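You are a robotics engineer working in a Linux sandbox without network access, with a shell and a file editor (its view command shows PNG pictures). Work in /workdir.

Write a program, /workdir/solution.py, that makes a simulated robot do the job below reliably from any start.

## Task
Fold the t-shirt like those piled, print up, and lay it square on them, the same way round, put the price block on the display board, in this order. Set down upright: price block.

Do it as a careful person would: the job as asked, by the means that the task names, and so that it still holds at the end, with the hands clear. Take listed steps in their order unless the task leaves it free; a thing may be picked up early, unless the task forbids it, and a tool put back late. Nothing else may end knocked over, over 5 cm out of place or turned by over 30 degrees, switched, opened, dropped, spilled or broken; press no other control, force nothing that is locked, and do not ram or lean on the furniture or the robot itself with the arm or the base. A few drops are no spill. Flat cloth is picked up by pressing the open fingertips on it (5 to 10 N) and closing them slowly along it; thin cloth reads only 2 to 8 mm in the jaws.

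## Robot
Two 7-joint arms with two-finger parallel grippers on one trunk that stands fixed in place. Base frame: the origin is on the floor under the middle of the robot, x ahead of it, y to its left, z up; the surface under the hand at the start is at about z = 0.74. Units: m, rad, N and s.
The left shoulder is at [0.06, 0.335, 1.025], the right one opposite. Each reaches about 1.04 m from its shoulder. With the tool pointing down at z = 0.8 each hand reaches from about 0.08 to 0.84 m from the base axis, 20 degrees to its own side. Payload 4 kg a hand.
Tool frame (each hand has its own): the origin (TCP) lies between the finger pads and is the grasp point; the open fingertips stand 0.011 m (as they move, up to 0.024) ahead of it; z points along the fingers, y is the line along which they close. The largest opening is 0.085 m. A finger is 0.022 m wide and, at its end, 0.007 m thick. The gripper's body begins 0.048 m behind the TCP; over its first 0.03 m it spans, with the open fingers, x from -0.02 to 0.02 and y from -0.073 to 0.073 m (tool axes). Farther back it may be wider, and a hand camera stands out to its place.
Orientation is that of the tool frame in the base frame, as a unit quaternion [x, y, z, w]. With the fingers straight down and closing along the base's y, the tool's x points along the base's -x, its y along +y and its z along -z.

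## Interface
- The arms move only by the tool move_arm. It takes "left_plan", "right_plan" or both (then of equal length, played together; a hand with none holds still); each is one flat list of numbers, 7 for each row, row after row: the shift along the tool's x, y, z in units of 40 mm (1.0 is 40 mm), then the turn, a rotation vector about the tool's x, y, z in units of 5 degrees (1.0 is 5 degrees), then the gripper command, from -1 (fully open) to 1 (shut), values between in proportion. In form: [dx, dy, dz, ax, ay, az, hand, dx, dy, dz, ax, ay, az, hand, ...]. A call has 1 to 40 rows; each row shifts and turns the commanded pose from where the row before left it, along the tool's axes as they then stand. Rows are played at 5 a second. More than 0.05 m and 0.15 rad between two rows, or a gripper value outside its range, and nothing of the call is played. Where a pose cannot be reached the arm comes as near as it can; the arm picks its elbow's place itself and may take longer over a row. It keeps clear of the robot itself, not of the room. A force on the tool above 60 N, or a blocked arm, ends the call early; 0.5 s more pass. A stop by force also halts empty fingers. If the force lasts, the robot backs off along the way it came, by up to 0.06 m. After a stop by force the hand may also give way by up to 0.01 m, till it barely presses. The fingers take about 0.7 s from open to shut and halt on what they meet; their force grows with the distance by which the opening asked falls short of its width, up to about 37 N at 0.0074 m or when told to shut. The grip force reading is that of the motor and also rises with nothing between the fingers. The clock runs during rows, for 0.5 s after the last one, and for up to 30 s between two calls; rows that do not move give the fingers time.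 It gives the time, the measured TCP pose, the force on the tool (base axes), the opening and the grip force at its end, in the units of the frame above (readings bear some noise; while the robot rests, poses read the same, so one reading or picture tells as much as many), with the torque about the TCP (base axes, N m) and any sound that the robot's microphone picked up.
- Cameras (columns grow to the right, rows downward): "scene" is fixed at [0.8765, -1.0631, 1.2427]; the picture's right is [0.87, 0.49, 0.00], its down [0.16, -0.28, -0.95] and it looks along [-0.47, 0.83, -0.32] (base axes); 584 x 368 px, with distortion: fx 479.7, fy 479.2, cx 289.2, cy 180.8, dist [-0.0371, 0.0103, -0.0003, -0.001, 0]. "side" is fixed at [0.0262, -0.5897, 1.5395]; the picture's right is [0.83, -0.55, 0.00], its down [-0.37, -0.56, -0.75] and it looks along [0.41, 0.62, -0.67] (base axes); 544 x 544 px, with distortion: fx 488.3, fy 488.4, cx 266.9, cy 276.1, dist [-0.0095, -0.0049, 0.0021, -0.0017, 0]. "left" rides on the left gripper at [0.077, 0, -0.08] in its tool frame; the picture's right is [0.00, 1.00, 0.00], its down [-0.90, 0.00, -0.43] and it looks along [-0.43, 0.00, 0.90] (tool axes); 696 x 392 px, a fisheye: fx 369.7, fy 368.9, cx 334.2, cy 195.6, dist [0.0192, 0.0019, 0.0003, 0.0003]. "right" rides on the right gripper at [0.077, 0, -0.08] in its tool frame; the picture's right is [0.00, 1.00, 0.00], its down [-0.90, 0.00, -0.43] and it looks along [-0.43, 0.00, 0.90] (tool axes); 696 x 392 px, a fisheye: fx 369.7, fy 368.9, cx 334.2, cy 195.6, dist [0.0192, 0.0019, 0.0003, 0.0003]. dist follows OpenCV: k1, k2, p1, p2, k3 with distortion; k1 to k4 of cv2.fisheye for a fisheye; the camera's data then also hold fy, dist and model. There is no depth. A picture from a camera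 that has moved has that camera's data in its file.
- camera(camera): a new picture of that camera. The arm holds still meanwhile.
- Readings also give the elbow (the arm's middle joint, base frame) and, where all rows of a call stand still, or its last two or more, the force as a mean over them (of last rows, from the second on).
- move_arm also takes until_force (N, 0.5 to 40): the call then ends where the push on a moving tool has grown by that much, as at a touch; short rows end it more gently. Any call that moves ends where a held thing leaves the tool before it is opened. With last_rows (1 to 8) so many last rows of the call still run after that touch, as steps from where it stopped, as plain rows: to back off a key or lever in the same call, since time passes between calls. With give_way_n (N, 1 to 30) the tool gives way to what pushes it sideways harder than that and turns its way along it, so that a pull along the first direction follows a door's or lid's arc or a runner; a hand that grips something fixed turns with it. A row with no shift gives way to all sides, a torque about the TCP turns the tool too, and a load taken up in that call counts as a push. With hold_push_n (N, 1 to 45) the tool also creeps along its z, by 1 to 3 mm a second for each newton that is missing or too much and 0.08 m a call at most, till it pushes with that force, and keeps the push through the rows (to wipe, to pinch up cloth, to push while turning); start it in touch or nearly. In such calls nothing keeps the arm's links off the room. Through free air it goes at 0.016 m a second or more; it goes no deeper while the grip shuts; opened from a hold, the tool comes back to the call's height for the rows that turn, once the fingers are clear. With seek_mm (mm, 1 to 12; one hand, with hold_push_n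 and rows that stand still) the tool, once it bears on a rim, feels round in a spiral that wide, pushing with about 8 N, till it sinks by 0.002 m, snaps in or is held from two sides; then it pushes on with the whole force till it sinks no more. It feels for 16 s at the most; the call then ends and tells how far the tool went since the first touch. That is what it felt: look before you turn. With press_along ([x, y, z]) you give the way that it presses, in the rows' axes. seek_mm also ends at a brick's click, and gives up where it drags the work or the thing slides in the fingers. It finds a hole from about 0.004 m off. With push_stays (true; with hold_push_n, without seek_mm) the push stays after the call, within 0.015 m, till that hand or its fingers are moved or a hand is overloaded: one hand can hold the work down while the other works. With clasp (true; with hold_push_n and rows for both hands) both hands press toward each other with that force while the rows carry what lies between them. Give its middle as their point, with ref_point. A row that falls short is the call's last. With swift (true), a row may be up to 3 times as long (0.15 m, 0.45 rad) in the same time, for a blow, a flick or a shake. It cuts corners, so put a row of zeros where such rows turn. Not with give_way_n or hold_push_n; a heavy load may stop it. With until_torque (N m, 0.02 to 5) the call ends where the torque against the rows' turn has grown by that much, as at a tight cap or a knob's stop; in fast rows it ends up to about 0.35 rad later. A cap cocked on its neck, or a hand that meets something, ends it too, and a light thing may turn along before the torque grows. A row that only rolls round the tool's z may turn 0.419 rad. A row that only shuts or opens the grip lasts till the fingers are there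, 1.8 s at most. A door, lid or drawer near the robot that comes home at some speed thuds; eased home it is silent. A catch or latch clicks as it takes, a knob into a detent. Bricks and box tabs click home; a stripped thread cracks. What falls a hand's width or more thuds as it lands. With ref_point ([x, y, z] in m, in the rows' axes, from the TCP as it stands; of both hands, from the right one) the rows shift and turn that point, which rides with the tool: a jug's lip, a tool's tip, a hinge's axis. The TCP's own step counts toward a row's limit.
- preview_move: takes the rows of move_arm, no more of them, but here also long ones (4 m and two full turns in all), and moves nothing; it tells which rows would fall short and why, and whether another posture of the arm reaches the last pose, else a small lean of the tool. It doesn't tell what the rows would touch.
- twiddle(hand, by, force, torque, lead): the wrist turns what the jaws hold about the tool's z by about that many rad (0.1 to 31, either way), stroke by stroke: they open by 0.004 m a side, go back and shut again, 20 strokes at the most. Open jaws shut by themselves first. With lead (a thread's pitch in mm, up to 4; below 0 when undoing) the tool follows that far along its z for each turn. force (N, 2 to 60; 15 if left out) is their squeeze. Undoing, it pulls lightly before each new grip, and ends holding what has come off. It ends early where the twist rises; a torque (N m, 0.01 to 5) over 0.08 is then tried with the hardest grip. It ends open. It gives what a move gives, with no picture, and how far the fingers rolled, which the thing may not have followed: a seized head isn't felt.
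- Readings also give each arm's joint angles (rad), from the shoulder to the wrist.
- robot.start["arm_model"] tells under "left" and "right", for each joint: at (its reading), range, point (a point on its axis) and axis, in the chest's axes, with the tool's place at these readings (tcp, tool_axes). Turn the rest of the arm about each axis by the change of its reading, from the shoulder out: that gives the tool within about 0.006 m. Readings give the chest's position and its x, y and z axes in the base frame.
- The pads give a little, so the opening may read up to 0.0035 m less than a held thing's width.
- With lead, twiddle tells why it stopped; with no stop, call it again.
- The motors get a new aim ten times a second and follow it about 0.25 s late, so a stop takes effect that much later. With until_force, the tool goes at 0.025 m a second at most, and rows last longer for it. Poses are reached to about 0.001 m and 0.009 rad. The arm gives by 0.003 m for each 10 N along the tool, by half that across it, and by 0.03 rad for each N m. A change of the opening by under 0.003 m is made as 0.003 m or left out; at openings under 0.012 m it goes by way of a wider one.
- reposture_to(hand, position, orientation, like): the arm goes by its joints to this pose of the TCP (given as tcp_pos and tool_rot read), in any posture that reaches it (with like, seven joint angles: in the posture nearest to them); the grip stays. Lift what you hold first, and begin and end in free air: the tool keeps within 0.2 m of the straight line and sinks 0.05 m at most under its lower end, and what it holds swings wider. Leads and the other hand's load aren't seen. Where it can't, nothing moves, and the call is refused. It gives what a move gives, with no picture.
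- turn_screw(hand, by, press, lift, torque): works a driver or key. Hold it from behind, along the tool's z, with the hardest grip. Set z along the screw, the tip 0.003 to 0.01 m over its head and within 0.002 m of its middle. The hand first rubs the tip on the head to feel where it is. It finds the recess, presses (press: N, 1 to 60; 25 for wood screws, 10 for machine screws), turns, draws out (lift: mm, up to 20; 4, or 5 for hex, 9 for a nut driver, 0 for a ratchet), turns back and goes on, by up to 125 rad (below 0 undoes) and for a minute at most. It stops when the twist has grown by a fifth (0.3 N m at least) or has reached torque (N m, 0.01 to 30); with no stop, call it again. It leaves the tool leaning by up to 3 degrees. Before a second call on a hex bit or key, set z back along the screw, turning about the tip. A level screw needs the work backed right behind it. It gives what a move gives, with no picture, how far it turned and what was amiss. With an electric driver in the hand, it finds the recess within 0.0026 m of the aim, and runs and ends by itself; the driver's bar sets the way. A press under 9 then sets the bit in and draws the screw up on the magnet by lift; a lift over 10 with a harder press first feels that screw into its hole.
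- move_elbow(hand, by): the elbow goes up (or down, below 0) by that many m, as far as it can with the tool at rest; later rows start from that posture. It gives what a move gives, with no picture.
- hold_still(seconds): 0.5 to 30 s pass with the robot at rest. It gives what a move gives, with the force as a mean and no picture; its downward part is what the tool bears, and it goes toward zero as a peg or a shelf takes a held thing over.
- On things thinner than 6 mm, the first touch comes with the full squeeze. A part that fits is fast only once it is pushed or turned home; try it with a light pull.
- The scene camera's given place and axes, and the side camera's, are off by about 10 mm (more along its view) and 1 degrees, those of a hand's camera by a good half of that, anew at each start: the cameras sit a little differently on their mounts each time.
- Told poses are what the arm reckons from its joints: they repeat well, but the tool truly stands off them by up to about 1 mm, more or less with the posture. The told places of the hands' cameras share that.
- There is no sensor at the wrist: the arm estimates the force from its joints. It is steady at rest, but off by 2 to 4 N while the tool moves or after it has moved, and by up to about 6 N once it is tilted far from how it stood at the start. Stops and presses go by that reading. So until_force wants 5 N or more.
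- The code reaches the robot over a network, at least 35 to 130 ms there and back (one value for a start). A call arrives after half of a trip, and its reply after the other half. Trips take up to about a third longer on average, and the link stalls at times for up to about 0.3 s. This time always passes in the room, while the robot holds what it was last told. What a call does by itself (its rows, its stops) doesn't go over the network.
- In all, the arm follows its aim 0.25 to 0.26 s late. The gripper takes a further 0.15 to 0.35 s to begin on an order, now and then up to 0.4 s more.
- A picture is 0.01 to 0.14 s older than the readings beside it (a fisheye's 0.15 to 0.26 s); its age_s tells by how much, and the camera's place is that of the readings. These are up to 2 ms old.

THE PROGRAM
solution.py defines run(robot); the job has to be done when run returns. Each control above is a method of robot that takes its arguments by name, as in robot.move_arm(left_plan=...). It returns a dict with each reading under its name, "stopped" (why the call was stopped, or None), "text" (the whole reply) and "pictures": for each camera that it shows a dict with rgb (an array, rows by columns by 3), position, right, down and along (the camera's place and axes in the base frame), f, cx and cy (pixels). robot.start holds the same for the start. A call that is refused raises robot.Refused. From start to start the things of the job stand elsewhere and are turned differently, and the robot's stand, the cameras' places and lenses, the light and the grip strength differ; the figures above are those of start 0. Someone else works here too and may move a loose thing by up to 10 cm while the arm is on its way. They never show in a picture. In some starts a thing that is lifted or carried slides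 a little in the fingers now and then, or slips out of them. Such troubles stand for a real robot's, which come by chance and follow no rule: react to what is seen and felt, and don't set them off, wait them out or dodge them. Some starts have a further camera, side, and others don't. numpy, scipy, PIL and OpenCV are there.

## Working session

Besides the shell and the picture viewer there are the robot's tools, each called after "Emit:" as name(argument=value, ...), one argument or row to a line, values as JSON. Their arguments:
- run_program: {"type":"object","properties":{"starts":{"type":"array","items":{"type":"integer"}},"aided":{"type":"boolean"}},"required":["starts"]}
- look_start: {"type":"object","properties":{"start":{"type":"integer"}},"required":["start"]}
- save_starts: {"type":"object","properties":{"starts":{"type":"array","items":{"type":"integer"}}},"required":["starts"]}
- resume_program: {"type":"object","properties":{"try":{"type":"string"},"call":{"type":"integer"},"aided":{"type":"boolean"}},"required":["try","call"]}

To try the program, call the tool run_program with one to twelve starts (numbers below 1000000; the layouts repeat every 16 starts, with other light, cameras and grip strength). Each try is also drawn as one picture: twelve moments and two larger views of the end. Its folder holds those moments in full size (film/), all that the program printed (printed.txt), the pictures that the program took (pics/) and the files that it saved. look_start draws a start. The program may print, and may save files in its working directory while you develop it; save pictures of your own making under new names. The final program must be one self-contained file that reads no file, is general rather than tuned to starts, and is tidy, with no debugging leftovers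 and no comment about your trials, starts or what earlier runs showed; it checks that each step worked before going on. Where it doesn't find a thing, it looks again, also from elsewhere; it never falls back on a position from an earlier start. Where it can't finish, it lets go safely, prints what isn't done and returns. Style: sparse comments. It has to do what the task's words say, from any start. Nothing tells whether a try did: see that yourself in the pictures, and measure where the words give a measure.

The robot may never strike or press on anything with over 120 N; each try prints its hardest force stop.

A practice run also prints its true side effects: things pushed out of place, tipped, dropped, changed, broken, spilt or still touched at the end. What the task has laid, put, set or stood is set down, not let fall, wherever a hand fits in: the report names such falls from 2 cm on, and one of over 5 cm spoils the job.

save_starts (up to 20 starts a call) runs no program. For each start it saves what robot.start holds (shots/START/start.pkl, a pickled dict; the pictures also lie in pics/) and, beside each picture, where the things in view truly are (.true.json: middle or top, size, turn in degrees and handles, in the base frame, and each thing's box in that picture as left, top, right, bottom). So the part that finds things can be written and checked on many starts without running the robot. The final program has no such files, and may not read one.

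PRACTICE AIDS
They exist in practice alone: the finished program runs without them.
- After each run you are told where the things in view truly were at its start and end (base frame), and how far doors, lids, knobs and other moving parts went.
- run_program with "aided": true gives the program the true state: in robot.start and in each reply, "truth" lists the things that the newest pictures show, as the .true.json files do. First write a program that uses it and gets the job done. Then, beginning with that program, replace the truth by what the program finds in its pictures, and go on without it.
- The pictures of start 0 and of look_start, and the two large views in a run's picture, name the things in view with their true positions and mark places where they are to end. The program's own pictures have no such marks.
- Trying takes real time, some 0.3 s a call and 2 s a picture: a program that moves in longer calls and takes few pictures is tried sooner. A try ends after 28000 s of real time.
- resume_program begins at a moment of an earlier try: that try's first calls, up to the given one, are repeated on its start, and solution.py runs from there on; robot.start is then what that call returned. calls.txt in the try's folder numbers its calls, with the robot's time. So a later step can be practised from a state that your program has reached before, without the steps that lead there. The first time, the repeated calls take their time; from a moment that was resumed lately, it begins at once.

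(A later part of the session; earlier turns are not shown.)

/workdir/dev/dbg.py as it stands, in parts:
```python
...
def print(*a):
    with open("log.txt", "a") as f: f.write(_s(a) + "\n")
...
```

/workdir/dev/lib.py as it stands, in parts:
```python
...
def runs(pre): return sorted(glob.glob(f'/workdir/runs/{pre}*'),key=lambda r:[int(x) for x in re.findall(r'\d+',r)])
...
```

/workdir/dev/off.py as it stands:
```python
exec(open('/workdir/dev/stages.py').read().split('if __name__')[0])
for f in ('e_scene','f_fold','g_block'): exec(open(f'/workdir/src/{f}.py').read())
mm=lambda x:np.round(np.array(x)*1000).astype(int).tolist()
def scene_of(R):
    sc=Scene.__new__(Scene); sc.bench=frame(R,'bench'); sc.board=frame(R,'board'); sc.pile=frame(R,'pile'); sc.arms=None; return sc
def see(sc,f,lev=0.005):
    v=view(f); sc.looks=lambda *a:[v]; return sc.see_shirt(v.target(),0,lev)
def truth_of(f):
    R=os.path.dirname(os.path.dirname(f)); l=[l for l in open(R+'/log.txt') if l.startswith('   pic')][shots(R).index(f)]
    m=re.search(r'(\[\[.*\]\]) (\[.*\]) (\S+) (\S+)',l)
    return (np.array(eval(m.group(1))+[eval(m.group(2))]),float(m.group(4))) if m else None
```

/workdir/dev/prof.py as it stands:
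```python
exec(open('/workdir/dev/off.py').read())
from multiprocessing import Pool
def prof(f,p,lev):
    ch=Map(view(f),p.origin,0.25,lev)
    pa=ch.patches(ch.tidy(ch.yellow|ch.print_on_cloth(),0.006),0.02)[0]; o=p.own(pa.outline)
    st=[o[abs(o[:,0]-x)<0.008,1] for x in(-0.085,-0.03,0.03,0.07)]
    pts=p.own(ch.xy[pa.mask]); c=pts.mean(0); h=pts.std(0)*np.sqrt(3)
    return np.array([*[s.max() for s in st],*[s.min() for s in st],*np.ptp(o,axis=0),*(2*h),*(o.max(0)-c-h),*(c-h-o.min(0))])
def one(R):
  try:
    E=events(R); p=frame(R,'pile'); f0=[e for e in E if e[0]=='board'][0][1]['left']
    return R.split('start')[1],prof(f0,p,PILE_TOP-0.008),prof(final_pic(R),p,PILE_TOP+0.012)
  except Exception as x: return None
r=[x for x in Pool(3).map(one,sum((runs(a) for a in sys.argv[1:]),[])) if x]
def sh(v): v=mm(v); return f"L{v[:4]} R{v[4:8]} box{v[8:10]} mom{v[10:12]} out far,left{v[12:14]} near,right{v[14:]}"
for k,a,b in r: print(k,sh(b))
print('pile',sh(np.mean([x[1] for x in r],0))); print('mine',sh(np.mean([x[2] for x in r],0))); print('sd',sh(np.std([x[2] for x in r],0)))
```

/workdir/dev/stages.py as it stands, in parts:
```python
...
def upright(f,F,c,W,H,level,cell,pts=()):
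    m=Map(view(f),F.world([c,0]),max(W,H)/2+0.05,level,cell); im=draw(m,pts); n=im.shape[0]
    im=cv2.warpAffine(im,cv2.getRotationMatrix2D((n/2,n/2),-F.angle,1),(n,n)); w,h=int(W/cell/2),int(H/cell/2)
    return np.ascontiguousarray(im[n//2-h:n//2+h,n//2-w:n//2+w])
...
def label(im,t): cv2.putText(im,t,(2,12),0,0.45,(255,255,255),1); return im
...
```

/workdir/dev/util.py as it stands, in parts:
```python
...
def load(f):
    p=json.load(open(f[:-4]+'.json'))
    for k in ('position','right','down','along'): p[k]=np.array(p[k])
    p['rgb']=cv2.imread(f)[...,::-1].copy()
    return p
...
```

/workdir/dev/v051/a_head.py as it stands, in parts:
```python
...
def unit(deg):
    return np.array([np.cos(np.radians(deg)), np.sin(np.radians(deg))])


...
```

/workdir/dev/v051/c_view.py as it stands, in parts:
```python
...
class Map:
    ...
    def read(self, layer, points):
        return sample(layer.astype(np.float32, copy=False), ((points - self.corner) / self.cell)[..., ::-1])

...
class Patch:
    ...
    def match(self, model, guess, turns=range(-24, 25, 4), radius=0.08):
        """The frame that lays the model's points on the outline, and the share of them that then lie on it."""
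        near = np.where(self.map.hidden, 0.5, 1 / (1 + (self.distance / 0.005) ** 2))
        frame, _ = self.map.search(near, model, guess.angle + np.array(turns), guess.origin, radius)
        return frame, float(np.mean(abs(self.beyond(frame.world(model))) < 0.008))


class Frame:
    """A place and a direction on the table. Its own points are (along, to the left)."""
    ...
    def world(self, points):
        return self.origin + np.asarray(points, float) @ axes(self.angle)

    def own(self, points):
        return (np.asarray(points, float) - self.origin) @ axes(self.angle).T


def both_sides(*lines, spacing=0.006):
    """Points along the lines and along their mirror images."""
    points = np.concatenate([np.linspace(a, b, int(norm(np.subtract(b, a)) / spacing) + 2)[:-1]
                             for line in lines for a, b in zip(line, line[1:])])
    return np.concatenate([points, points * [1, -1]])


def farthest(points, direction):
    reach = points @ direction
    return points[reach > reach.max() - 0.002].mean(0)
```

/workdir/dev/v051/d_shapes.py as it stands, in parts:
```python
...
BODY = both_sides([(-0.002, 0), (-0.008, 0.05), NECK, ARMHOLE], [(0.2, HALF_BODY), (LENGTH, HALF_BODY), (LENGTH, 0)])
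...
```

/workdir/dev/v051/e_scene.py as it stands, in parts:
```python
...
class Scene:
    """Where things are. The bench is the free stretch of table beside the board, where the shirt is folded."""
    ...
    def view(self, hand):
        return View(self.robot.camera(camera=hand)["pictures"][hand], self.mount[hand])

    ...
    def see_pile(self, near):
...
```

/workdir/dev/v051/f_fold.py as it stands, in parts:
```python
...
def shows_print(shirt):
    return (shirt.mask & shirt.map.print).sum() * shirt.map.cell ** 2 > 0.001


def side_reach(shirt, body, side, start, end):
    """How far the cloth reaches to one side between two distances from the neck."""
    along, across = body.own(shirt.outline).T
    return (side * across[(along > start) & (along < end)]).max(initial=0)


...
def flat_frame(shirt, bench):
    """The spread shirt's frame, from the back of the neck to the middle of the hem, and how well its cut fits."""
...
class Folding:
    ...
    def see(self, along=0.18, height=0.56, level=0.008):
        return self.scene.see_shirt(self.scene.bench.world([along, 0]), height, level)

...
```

View /tmp/m4.jpg

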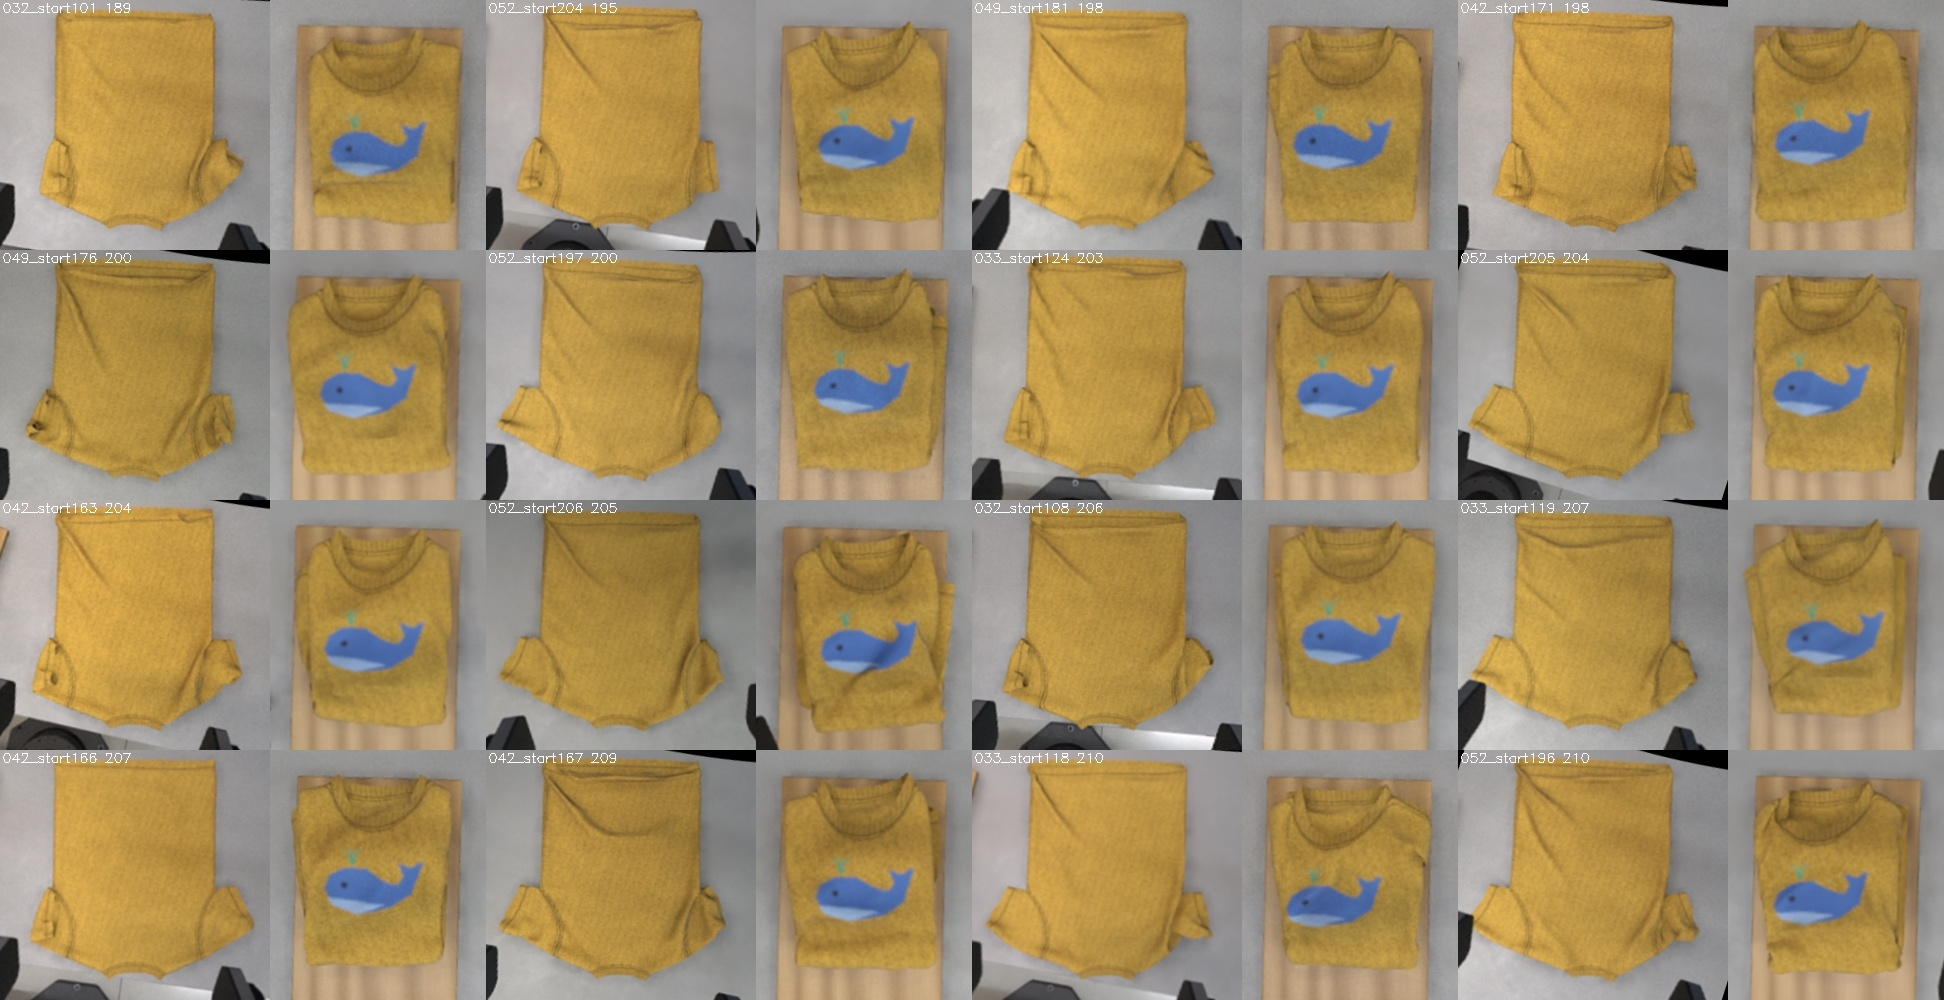

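```bash
cd /workdir; cat > dev/slv2.py <<'E'
exec(open('/workdir/dev/prof.py').read().split('def one')[0])
def one(R):
  try:
    J=lambda f:json.load(open(f[:-4]+'.json'))['position']
    A=[f for f in sorted(glob.glob(R+'/pics/*.png')) if not os.path.basename(f).startswith('000') and ('left' in f or 'right' in f)]
    f0=[g for g in A if 'left' in g and abs(J(g)[2]-1.163)<0.012][0]
    sc=Scene.__new__(Scene); v=view(f0); sc.looks=lambda *a:[v]; sc.see_pile(v.origin[:2]+[0.05,0]); sc.arms=None
    out=[]
    for f in [f for f in A if f>f0 and J(f)[2]>1.28]:
        o=J(f); sc.bench=Frame([o[0]-0.18,o[1]],np.clip(-45*o[1],-8,13))
        try: s=see(sc,f)
        except Trouble: continue
        b,flat=flat_frame(s,sc.bench)
        e=[side_reach(s,b,sd,0.37,0.39) for sd in(1,-1)]
        if flat>0.7 and sum(e)>0.29 and not shows_print(s): out.append(f"{os.path.basename(f)[:3]} {flat:.2f} {mm([side_reach(s,b,sd,0,0.22) for sd in(1,-1)])}")
        elif out and s.area<0.135: break
    return R.split('/')[-1],out
  except Exception as x: return None
for x in Pool(3).map(one,sum((runs(a) for a in sys.argv[2:]),[])):
    if x and len(x[1])>=int(sys.argv[1]): print(x[0],' -> '.join(x[1]))
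E
time python3 dev/slv2.py 2 016 017 020 024 026 029 032 033 042 049 051 052; cat dev/build.sh; cat dev/var.py; cat dev/dbg.py
```

```text
017_start39 036 0.71 [244, 202] -> 049 0.97 [243, 203]
020_start44 044 0.83 [243, 229] -> 054 0.96 [251, 243]
020_start47 032 0.99 [239, 239] -> 039 0.98 [242, 243]
020_start48 035 0.98 [190, 227] -> 047 0.97 [195, 206]
020_start55 037 0.99 [240, 199] -> 045 0.94 [241, 207]
026_start83 030 0.98 [193, 227] -> 040 0.99 [207, 226]
032_start101 036 0.98 [188, 216] -> 046 0.99 [190, 217]
042_start166 034 0.99 [208, 194] -> 044 1.00 [208, 238]
#!/bin/bash
cd /workdir; cat src/*.py dev/idtab.py dev/var.py dev/dbg.py > solution.py

import time as _time, traceback as _tb
_T0 = _time.time()
TRUTH = {}; _SEEN = set(); _N = [0]
def start_id(robot):
    return min(IDS, key=lambda s: np.linalg.norm(np.array(IDS[s]) - robot.start["left_tcp_pos"]))
def _s(x):
    if isinstance(x, (np.ndarray, float)): return str(np.round(x, 3).tolist())
    if isinstance(x, Frame): return f"{_s(x.origin)} {x.angle:.1f}"
    if isinstance(x, (tuple, list)): return " ".join(_s(v) for v in x)
    if isinstance(x, (str, int, bool, np.bool_, dict)): return str(x)
    return ""
def print(*a):
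    with open("log.txt", "a") as f: f.write(_s(a) + "\n")
def log(arms, tag):
    s = arms.reading
    print(f"{tag} t={s['t']:.0f} real={_time.time()-_T0:.0f}", *[f"| {h[0]} at={np.round(arms.at[h][:3],3).tolist()} w={arms.width(h)*1000:.1f} F={s[h+'_ft_force']} o={np.round(arms.at[h][3:6]).astype(int).tolist()}" for h in HANDS if arms.at[h][6] < 0.02 or tag == "block"])
def _wrap(owner, name, after=None, args=False):
    f = owner[name] if isinstance(owner, dict) else getattr(owner, name, None)
    if f is None: return
    def g(*a, **k):
        if args: print(">" + name, "#%d" % _N[0], a)
        try: r = f(*a, **k)
        except Trouble as e:
            print("Trouble in", name, str(e)); raise
        if after: after(a, r)
        elif r is not None: print(name, r, "#%d" % _N[0])
        return r
    if isinstance(owner, dict): owner[name] = g
    else: setattr(owner, name, g)
_wrap(Scene, "see_pile", lambda a, r: print("board", a[0].board, "pile", a[0].pile))
_wrap(Scene, "survey", lambda a, r: print("bench", a[0].bench))
_wrap(Scene, "see_shirt", lambda a, r: print("shirt", r.unseen))
for _n in ("flat_frame", "strip_frame", "hem_frame"): _wrap(globals(), _n)
for _n in ("pinch", "carry"): _wrap(Folding, _n, lambda a, r, n=_n: log(a[0].arms, n))
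for _cl in (Folding, Pricing):
    for _n in list(vars(_cl)):
        if _n[0] != "_" and _n not in ("pinch", "carry", "see", "approach", "let_go", "trying", "on_board", "TIPPING", "round_pile", "goal", "hand_at", "check_grip"): _wrap(_cl, _n, args=_n.startswith(("lay", "turn", "fold", "move", "unfold", "put", "stand")))
_wrap(Arms, "go", lambda a, r: None)
_wrap(Arms, "feel", lambda a, r: log(a[0], "block"))
class Spy:
    def __init__(self, robot):
        self._r = robot; self.start = robot.start; self.Refused = robot.Refused; self._note(robot.start)
    def _note(self, r):
        for t in r.get("truth", []):
            if "centre" in t: TRUTH[t["name"]] = t
    def __getattr__(self, name):
        def call(**kw):
            _N[0] += 1
            r = getattr(self._r, name)(**kw)
            self._note(r)
            if name == "camera":
                t = TRUTH.get("yellow t-shirt")
                print("   pic", _N[0], kw["camera"], *(["truth", str(t["own_corners"]), str(t["neck"]), t["lies_open"], t["top_z"]] if t else []))
            elif name != "preview_move":
                extra = [l for l in r["text"].split("\n") if l and not l.startswith(("t:", "left_", "right_", "chest", "left joints", "right joints", "stops so far"))]
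                extra = [l for l in extra if not (l.startswith("hardest") and l in _SEEN)]; _SEEN.update(extra)
                if extra: print("   !!", _N[0], extra, str(r["left_joint angles"]), str(r["right_joint angles"]))
            return r
        return call
_run = run
def run(robot):
    try:
        spy = Spy(robot)
        _run(spy)
        spy.camera(camera="scene")
        print("END real", int(_time.time() - _T0))
    except Exception:
        print(_tb.format_exc())
real	2m3.447s
user	3m35.274s
sys	0m27.245s
```

```bash
cd /workdir; cat > dev/slv3.py <<'E'
exec(open('/workdir/dev/prof.py').read().split('def one')[0])
import pickle
def one(R):
  try:
    J=lambda f:json.load(open(f[:-4]+'.json'))['position']
    A=[f for f in sorted(glob.glob(R+'/pics/*.png')) if not os.path.basename(f).startswith('000') and ('left' in f or 'right' in f)]
    L=[f for f in A if 'left' in f]
    fin=[f for f in L if abs(J(f)[2]-1.193)<0.012]
    f0=[g for g in L if g<fin[0] and abs(J(g)[2]-1.163)<0.012][-1]
    sc=Scene.__new__(Scene); v=view(f0); sc.looks=lambda *a:[v]; sc.see_pile(v.origin[:2]+[0.05,0]); p=sc.pile; sc.arms=None
    hi=[f for f in A if f<f0 and J(f)[2]>1.28]
    for f in hi[::-1][3:]:
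        o=J(f); sc.bench=Frame([o[0]-0.18,o[1]],np.clip(-45*o[1],-8,13))
        s=see(sc,f); b,flat=flat_frame(s,sc.bench)
        e=[side_reach(s,b,sd,0.37,0.39) for sd in(1,-1)]
        if flat>0.7 and min(e)>0.14: break
    sl=[side_reach(s,b,sd,0,0.22) for sd in(1,-1)]
    rest=[g for g in hi if g>f]
    if len(rest)!=4: return None
    s1=see(sc,rest[0],0.008); b,_=s1.match(BODY[BODY[:,1]>-0.07],b,range(-8,9,4)); cr=farthest(b.own(s1.outline)[b.own(s1.outline)[:,0]<0.27]*[1,-1],unit(100))
    s2=see(sc,rest[1],0.008); b,_=s2.match(BODY[BODY[:,1]>-0.07],b,range(-8,9,4))
    s3=see(sc,rest[2],0.008); cl=farthest(b.own(s3.outline)[b.own(s3.outline)[:,0]<0.27],unit(100))
    s4=see(sc,rest[3],0.008)
    W=[[side_reach(s4,b,sd,a-0.01,a+0.01) for a in(0.04,0.08,0.12,0.17,0.22,0.38)] for sd in(1,-1)]
    k=R.split('/')[-1]
    im=label(np.hstack([upright(f,b,0.13,0.54,0.34,0.005,0.0018),upright(rest[3],b,0.13,0.26,0.34,0.008,0.0018,[b.world(both_sides([(0,0),(0,0.095),(0.42,0.095),(0.42,0)],spacing=0.035))])]),k)
    return k,sl,[cl,cr],W,im
  except Exception as x: return None
r=[x for x in Pool(3).map(one,sum((runs(a) for a in sys.argv[1:]),[])) if x]
pickle.dump(r,open('/tmp/slv3.pkl','wb'))
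for i,n in enumerate(('left','right')):
    print(n)
    for x in sorted(r,key=lambda x:x[1][i]): print(' ',x[0],mm(x[1][i]),mm(x[2][i]),mm(x[3][i]))
E
time python3 dev/slv3.py 032 033 042 049 051 052
```

```text
left
  032_start101 190 [99, 180] [85, 86, 89, 89, 89, 94]
  049_start181 199 [117, 192] [82, 84, 85, 82, 81, 76]
  042_start171 199 [97, 189] [77, 84, 88, 91, 94, 94]
  033_start124 204 [100, 189] [74, 76, 80, 86, 89, 90]
  042_start163 205 [106, 200] [74, 79, 79, 79, 80, 89]
  032_start108 206 [118, 205] [88, 86, 83, 77, 74, 82]
  042_start166 208 [109, 202] [84, 83, 82, 79, 77, 85]
  052_start204 208 [110, 196] [74, 76, 79, 81, 82, 83]
  049_start176 218 [149, 235] [102, 102, 100, 94, 91, 90]
  049_start179 219 [138, 215] [93, 90, 86, 84, 85, 84]
  052_start199 230 [143, 222] [94, 93, 93, 90, 90, 87]
  033_start120 230 [146, 225] [102, 98, 93, 91, 90, 87]
  052_start203 233 [138, 224] [90, 88, 83, 76, 81, 77]
  042_start164 234 [147, 227] [85, 85, 83, 81, 81, 84]
  032_start104 234 [126, 226] [81, 83, 82, 81, 80, 81]
  049_start172 234 [141, 215] [84, 82, 78, 75, 74, 76]
  033_start115 236 [166, 224] [86, 84, 82, 75, 73, 73]
  049_start180 237 [142, 223] [84, 86, 83, 80, 79, 77]
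  032_start111 238 [142, 232] [96, 98, 95, 88, 85, 80]
  042_start160 238 [145, 220] [88, 88, 86, 85, 84, 81]
  042_start162 239 [153, 228] [99, 97, 90, 83, 80, 80]
  042_start168 239 [138, 235] [86, 87, 87, 84, 87, 94]
  033_start114 240 [152, 220] [79, 79, 75, 72, 71, 90]
  052_start200 240 [137, 222] [98, 93, 92, 88, 87, 88]
  051_start192 240 [150, 216] [80, 82, 81, 81, 81, 81]
  051_start186 240 [137, 226] [79, 76, 78, 79, 80, 85]
  033_start116 240 [152, 228] [78, 80, 78, 74, 72, 77]
  052_start201 241 [144, 228] [84, 84, 81, 79, 79, 77]
  033_start142 242 [137, 224] [96, 92, 89, 86, 86, 82]
  032_start107 242 [152, 221] [97, 95, 91, 84, 82, 82]
  052_start206 242 [151, 232] [104, 99, 93, 84, 81, 83]
  033_start118 242 [154, 230] [76, 74, 74, 75, 71, 70]
  049_start174 242 [146, 233] [99, 98, 92, 90, 90, 88]
  052_start202 243 [155, 227] [78, 79, 77, 75, 75, 73]
  033_start119 243 [146, 226] [93, 91, 88, 85, 86, 86]
  049_start183 243 [155, 222] [89, 88, 84, 79, 77, 82]
  049_start182 243 [158, 231] [81, 78, 76, 71, 69, 77]
  042_start167 244 [138, 234] [96, 96, 94, 91, 91, 96]
  052_start196 244 [148, 231] [83, 83, 83, 78, 75, 74]
  042_start161 245 [147, 223] [98, 97, 91, 90, 90, 97]
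  051_start191 245 [149, 233] [93, 92, 86, 76, 73, 75]
  051_start194 245 [147, 223] [83, 81, 78, 78, 77, 72]
  033_start126 245 [137, 223] [95, 95, 95, 91, 88, 91]
  032_start102 245 [150, 237] [90, 89, 86, 82, 80, 83]
  032_start105 245 [140, 222] [84, 84, 84, 83, 84, 84]
  042_start165 245 [138, 228] [101, 99, 96, 89, 87, 97]
  051_start189 245 [150, 220] [91, 90, 87, 83, 80, 78]
  033_start122 246 [142, 222] [83, 83, 83, 81, 80, 80]
  051_start184 246 [141, 227] [85, 83, 79, 76, 78, 79]
  033_start112 246 [146, 232] [88, 82, 76, 68, 62, 69]
  051_start195 246 [156, 225] [89, 87, 83, 79, 76, 79]
  052_start197 246 [136, 222] [97, 94, 91, 86, 85, 87]
  032_start103 247 [146, 231] [85, 87, 82, 79, 78, 81]
  049_start173 247 [142, 221] [85, 84, 83, 83, 82, 79]
  032_start106 247 [152, 223] [84, 83, 81, 78, 78, 80]
  051_start187 247 [132, 231] [93, 93, 91, 88, 87, 91]
  033_start113 247 [164, 236] [87, 83, 77, 72, 67, 71]
  049_start178 247 [143, 226] [89, 88, 86, 84, 84, 82]
  052_start198 248 [145, 226] [101, 99, 98, 94, 91, 94]
  052_start205 248 [148, 238] [86, 87, 83, 77, 72, 76]
  042_start170 248 [150, 214] [78, 79, 77, 76, 75, 80]
  051_start190 248 [137, 226] [101, 100, 95, 89, 86, 89]
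  051_start185 248 [141, 229] [88, 86, 81, 80, 78, 74]
  049_start177 249 [143, 229] [88, 86, 84, 80, 81, 90]
  051_start193 249 [155, 232] [86, 85, 82, 78, 77, 78]
  032_start109 249 [145, 232] [93, 90, 85, 79, 75, 87]
  042_start169 249 [143, 231] [87, 87, 86, 86, 87, 87]
  052_start207 250 [153, 230] [96, 91, 86, 77, 72, 76]
  051_start188 250 [153, 229] [92, 89, 82, 76, 73, 79]
  032_start100 250 [149, 228] [85, 89, 87, 84, 84, 82]
  032_start110 251 [140, 231] [98, 98, 93, 89, 87, 87]
right
  052_start204 196 [121, 177] [91, 92, 88, 86, 84, 69]
  049_start176 200 [120, 188] [76, 76, 78, 79, 78, 70]
  052_start197 200 [118, 178] [70, 73, 74, 73, 72, 64]
  052_start205 204 [152, 182] [79, 83, 75, 80, 80, 64]
  052_start206 205 [119, 181] [65, 70, 74, 77, 76, 68]
  033_start119 207 [120, 176] [53, 59, 58, 58, 59, 54]
  042_start171 208 [125, 196] [87, 87, 87, 85, 83, 71]
  042_start167 209 [128, 186] [72, 73, 74, 76, 74, 65]
  033_start118 210 [137, 199] [102, 96, 90, 89, 87, 67]
  052_start196 211 [136, 203] [87, 83, 80, 81, 82, 69]
  033_start120 211 [126, 179] [59, 62, 61, 58, 57, 49]
  033_start115 211 [135, 198] [88, 91, 87, 88, 88, 78]
  032_start108 212 [159, 193] [80, 81, 81, 83, 81, 65]
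  049_start174 214 [121, 197] [75, 83, 80, 81, 79, 63]
  042_start163 214 [139, 186] [89, 83, 82, 82, 81, 67]
  049_start181 214 [123, 176] [79, 79, 80, 79, 78, 68]
  033_start126 214 [115, 194] [66, 70, 72, 72, 71, 67]
  033_start116 214 [125, 195] [82, 84, 80, 81, 79, 68]
  033_start114 215 [128, 190] [82, 79, 76, 75, 73, 57]
  049_start179 215 [161, 197] [101, 94, 85, 83, 79, 64]
  042_start169 216 [133, 190] [86, 88, 87, 82, 79, 71]
  049_start178 217 [134, 185] [71, 78, 77, 76, 74, 65]
  032_start101 217 [150, 199] [85, 82, 81, 80, 76, 65]
  032_start105 217 [130, 187] [70, 76, 78, 77, 74, 64]
  033_start124 218 [148, 197] [81, 84, 82, 78, 73, 66]
  051_start185 218 [131, 198] [78, 86, 85, 87, 86, 78]
  052_start200 219 [127, 184] [63, 66, 64, 63, 62, 52]
  032_start100 219 [129, 196] [85, 82, 84, 82, 80, 62]
  049_start183 219 [142, 186] [79, 81, 81, 78, 75, 59]
  051_start195 220 [138, 193] [84, 80, 76, 78, 76, 63]
  049_start177 220 [136, 200] [79, 80, 80, 78, 74, 70]
  049_start172 221 [130, 206] [86, 86, 86, 85, 84, 73]
  051_start190 221 [125, 210] [80, 82, 79, 79, 77, 62]
  032_start102 223 [138, 200] [85, 84, 77, 76, 74, 59]
  033_start112 225 [132, 189] [69, 80, 80, 81, 80, 74]
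  052_start199 225 [131, 192] [88, 89, 88, 86, 83, 65]
  049_start173 225 [129, 203] [79, 82, 76, 74, 71, 59]
  042_start164 225 [130, 198] [87, 83, 83, 81, 80, 73]
  052_start202 226 [140, 200] [97, 92, 84, 83, 82, 69]
  032_start107 226 [129, 198] [84, 82, 80, 79, 77, 71]
  033_start113 226 [139, 196] [73, 87, 83, 74, 74, 67]
  032_start106 227 [131, 198] [96, 95, 89, 87, 84, 72]
  033_start122 227 [134, 202] [86, 91, 87, 84, 81, 75]
  051_start188 227 [154, 191] [77, 82, 82, 78, 69, 69]
  032_start109 228 [141, 202] [85, 83, 84, 85, 83, 74]
  051_start191 228 [137, 200] [83, 82, 83, 83, 83, 80]
  052_start201 228 [151, 188] [83, 85, 83, 80, 78, 64]
  042_start162 228 [144, 186] [73, 78, 75, 73, 72, 57]
  051_start187 228 [143, 203] [84, 79, 78, 77, 76, 68]
  032_start111 229 [133, 198] [75, 78, 78, 77, 75, 66]
  042_start160 229 [132, 190] [96, 89, 87, 84, 81, 66]
  049_start182 230 [138, 207] [97, 94, 92, 92, 88, 68]
  042_start170 230 [140, 202] [97, 96, 90, 89, 86, 75]
  032_start104 230 [131, 202] [82, 86, 86, 86, 87, 79]
  052_start203 231 [133, 203] [91, 89, 86, 83, 81, 66]
  042_start165 231 [135, 204] [95, 94, 90, 88, 84, 71]
  051_start189 232 [147, 205] [90, 85, 79, 81, 80, 67]
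  032_start103 232 [132, 201] [98, 92, 91, 89, 87, 77]
  051_start194 233 [146, 211] [85, 87, 83, 81, 82, 75]
  052_start198 233 [147, 208] [79, 78, 72, 73, 71, 63]
  051_start186 234 [149, 206] [103, 97, 90, 89, 86, 76]
  049_start180 234 [135, 202] [109, 100, 87, 83, 81, 72]
  042_start161 234 [155, 200] [88, 84, 74, 72, 69, 54]
  052_start207 234 [148, 210] [90, 87, 87, 87, 87, 80]
  032_start110 235 [129, 216] [86, 84, 85, 84, 83, 70]
  051_start184 235 [143, 206] [76, 78, 79, 77, 74, 64]
  042_start168 235 [138, 208] [87, 84, 81, 78, 75, 65]
  051_start192 237 [139, 207] [99, 90, 83, 79, 75, 64]
  042_start166 238 [142, 211] [76, 75, 78, 80, 80, 66]
  033_start142 239 [142, 209] [71, 74, 71, 72, 71, 69]
  051_start193 239 [155, 198] [86, 81, 81, 77, 73, 63]
real	1m2.141s
user	1m56.550s
sys	0m5.744s
```

```bash
cd /workdir; python3 - <<'E'
import pickle,numpy as np
r=pickle.load(open('/tmp/slv3.pkl','rb'))
sl=np.array([x[1] for x in r])*1000; cf=np.array([x[2] for x in r])*1000; W=np.array([x[3] for x in r])*1000
T=W.sum(1)
print('mean',T.mean(0).round(),'sd',T.std(0).round(1))
for name,X in (('deficit',np.maximum(240-sl,0)),('deficit+cuff',np.c_[np.maximum(240-sl,0),sl-cf[:,:,1]]),('deficit+along',np.c_[np.maximum(240-sl,0),cf[:,:,0]-140])):
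    X=np.c_[np.ones(len(X)),X]
    for j in (0,1,2):
        b,*_=np.linalg.lstsq(X,T[:,j],rcond=None); e=T[:,j]-X@b
        se=np.sqrt(np.diag(np.linalg.inv(X.T@X))*e.var())
        print(name,j,b.round(2),se.round(2),e.std().round(1))
for i in np.argsort(T[:,1])[[0,1,2,3,4,5,6,7,-6,-5,-4,-3,-2,-1]]: print(r[i][0],sl[i].round(),cf[i].ravel().round(),T[i].round())
print([ (x[0],t.round()) for x,t in zip(r,T) if '206' in x[0]])
E
```

```text
mean [171. 171. 166. 162. 159. 150.] sd [9.6 7.4 6.7 6.7 7.1 7.5]
deficit 0 [ 1.7797e+02 -5.0000e-02 -3.5000e-01] [2.11 0.09 0.11] 8.8
deficit 1 [ 1.7452e+02 -6.0000e-02 -1.9000e-01] [1.67 0.07 0.09] 7.0
deficit 2 [ 1.6775e+02  7.0000e-02 -1.2000e-01] [1.57 0.07 0.08] 6.6
deficit+cuff 0 [ 1.965e+02 -1.400e-01 -5.200e-01 -2.600e-01 -4.300e-01] [5.93 0.09 0.11 0.15 0.15] 8.2
deficit+cuff 1 [ 1.8848e+02 -1.2000e-01 -3.2000e-01 -1.9000e-01 -3.3000e-01] [4.74 0.08 0.09 0.12 0.12] 6.6
deficit+cuff 2 [ 1.8089e+02  2.0000e-02 -2.4000e-01 -1.5000e-01 -3.3000e-01] [4.44 0.07 0.09 0.12 0.11] 6.2
deficit+along 0 [ 1.7622e+02  2.0000e-01 -3.4000e-01  2.7000e-01  8.0000e-02] [2.17 0.17 0.13 0.13 0.12] 8.5
deficit+along 1 [ 1.7374e+02  1.1000e-01 -2.2000e-01  1.6000e-01 -1.0000e-02] [1.76 0.14 0.1  0.11 0.1 ] 6.9
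deficit+along 2 [ 1.6819e+02  1.3000e-01 -2.0000e-01  3.0000e-02 -1.3000e-01] [1.65 0.13 0.1  0.1  0.09] 6.5
033_start119 [243. 207.] [146. 226. 120. 176.] [146. 151. 145. 144. 145. 139.]
033_start114 [240. 215.] [152. 220. 128. 190.] [161. 158. 150. 147. 143. 147.]
042_start166 [208. 238.] [109. 202. 142. 211.] [160. 158. 159. 159. 158. 151.]
052_start200 [240. 219.] [137. 222. 127. 184.] [161. 158. 156. 151. 149. 140.]
033_start120 [230. 211.] [146. 225. 126. 179.] [161. 160. 153. 149. 147. 136.]
032_start105 [245. 217.] [140. 222. 130. 187.] [154. 160. 162. 160. 158. 149.]
033_start124 [204. 218.] [100. 189. 148. 197.] [155. 160. 162. 164. 162. 156.]
051_start184 [246. 235.] [141. 227. 143. 206.] [161. 161. 158. 153. 153. 143.]
051_start190 [248. 221.] [137. 226. 125. 210.] [180. 182. 174. 168. 163. 150.]
052_start199 [230. 225.] [143. 222. 131. 192.] [182. 182. 181. 176. 173. 152.]
032_start110 [251. 235.] [140. 231. 129. 216.] [183. 182. 178. 173. 170. 157.]
049_start179 [219. 215.] [138. 215. 161. 197.] [194. 184. 172. 166. 164. 148.]
049_start180 [237. 234.] [142. 223. 135. 202.] [193. 186. 170. 163. 161. 149.]
042_start165 [245. 231.] [138. 228. 135. 204.] [196. 193. 186. 177. 171. 167.]
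[('052_start206', array([169., 169., 167., 161., 156., 151.]))]
```

```bash
cd /workdir; md5sum solution.py runs/051_start184/solution.py runs/052_start207/solution.py; grep -nE "open\(|imwrite|np\.save|np\.load|pickle|truth|print\(" solution.py | grep -v "shows_print\|print_on"; grep -nE "^\s*#" solution.py; ls runs/052_start207/pics/*.npy runs/051_start186/pics/*.npy; grep -n "npy" dev/*.py | head -3
```

```text
32b9b2a48769e1f31b123f97d2aedc65  solution.py
32b9b2a48769e1f31b123f97d2aedc65  runs/051_start184/solution.py
32b9b2a48769e1f31b123f97d2aedc65  runs/052_start207/solution.py
1019:                    print("Not done: the t-shirt does not lie square on the pile.")
1170:        print(f"Not done: {'; '.join(to_do)} ({trouble}).")
41:# ---------------------------------------------------------------- hand poses
42:# A pose is [x, y, height, lean x, lean y, spin, opening]: the middle between the fingertips, the height of their
43:# lowest corner over the table, the way the fingers point off the vertical (degrees), the side that the camera
44:# is on (degrees), and the opening.
249:# ---------------------------------------------------------------- pictures
453:# ---------------------------------------------------------------- the things
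454:# The shirt's cut, from the back of the neck: (toward the hem, to the side).
490:# ---------------------------------------------------------------- looking round
584:# ---------------------------------------------------------------- folding
805:                    # Laid by its side, it is next taken with the hands swapped.
860:        # A thick pinch, or a hand that leant far, has gathered cloth from farther up and leaves more of it beyond.
896:        # The collar swings toward a hand that leans farther than the other.
1023:# ---------------------------------------------------------------- the price block
1033:    # The gap between the two lines is nearer to the head.
1133:            # The block may slide down in the fingers, so its height is felt again before it could shove the board.
runs/051_start186/pics/mount_left.npy
runs/051_start186/pics/mount_right.npy
runs/052_start207/pics/mount_left.npy
runs/052_start207/pics/mount_right.npy
dev/lib.py:11:        cf=f'{d}/mount_{h}.npy'
dev/patv.py:5:    A=f'/workdir/runs/{a}'; B=sorted(glob.glob('/workdir/runs/*'+a[3:]))[-1]; b=B[-12:]; p=frame(A,'pile'); shutil.copy(A+'/pics/mount_left.npy',B+'/pics/')
dev/res.py:7:    T[t]=[[[*F.origin.tolist(),F.angle] for F in(sc.bench,sc.board,sc.pile)],{h:np.load(f'{R}/pics/mount_{h}.npy').tolist() for h in HANDS}]
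```

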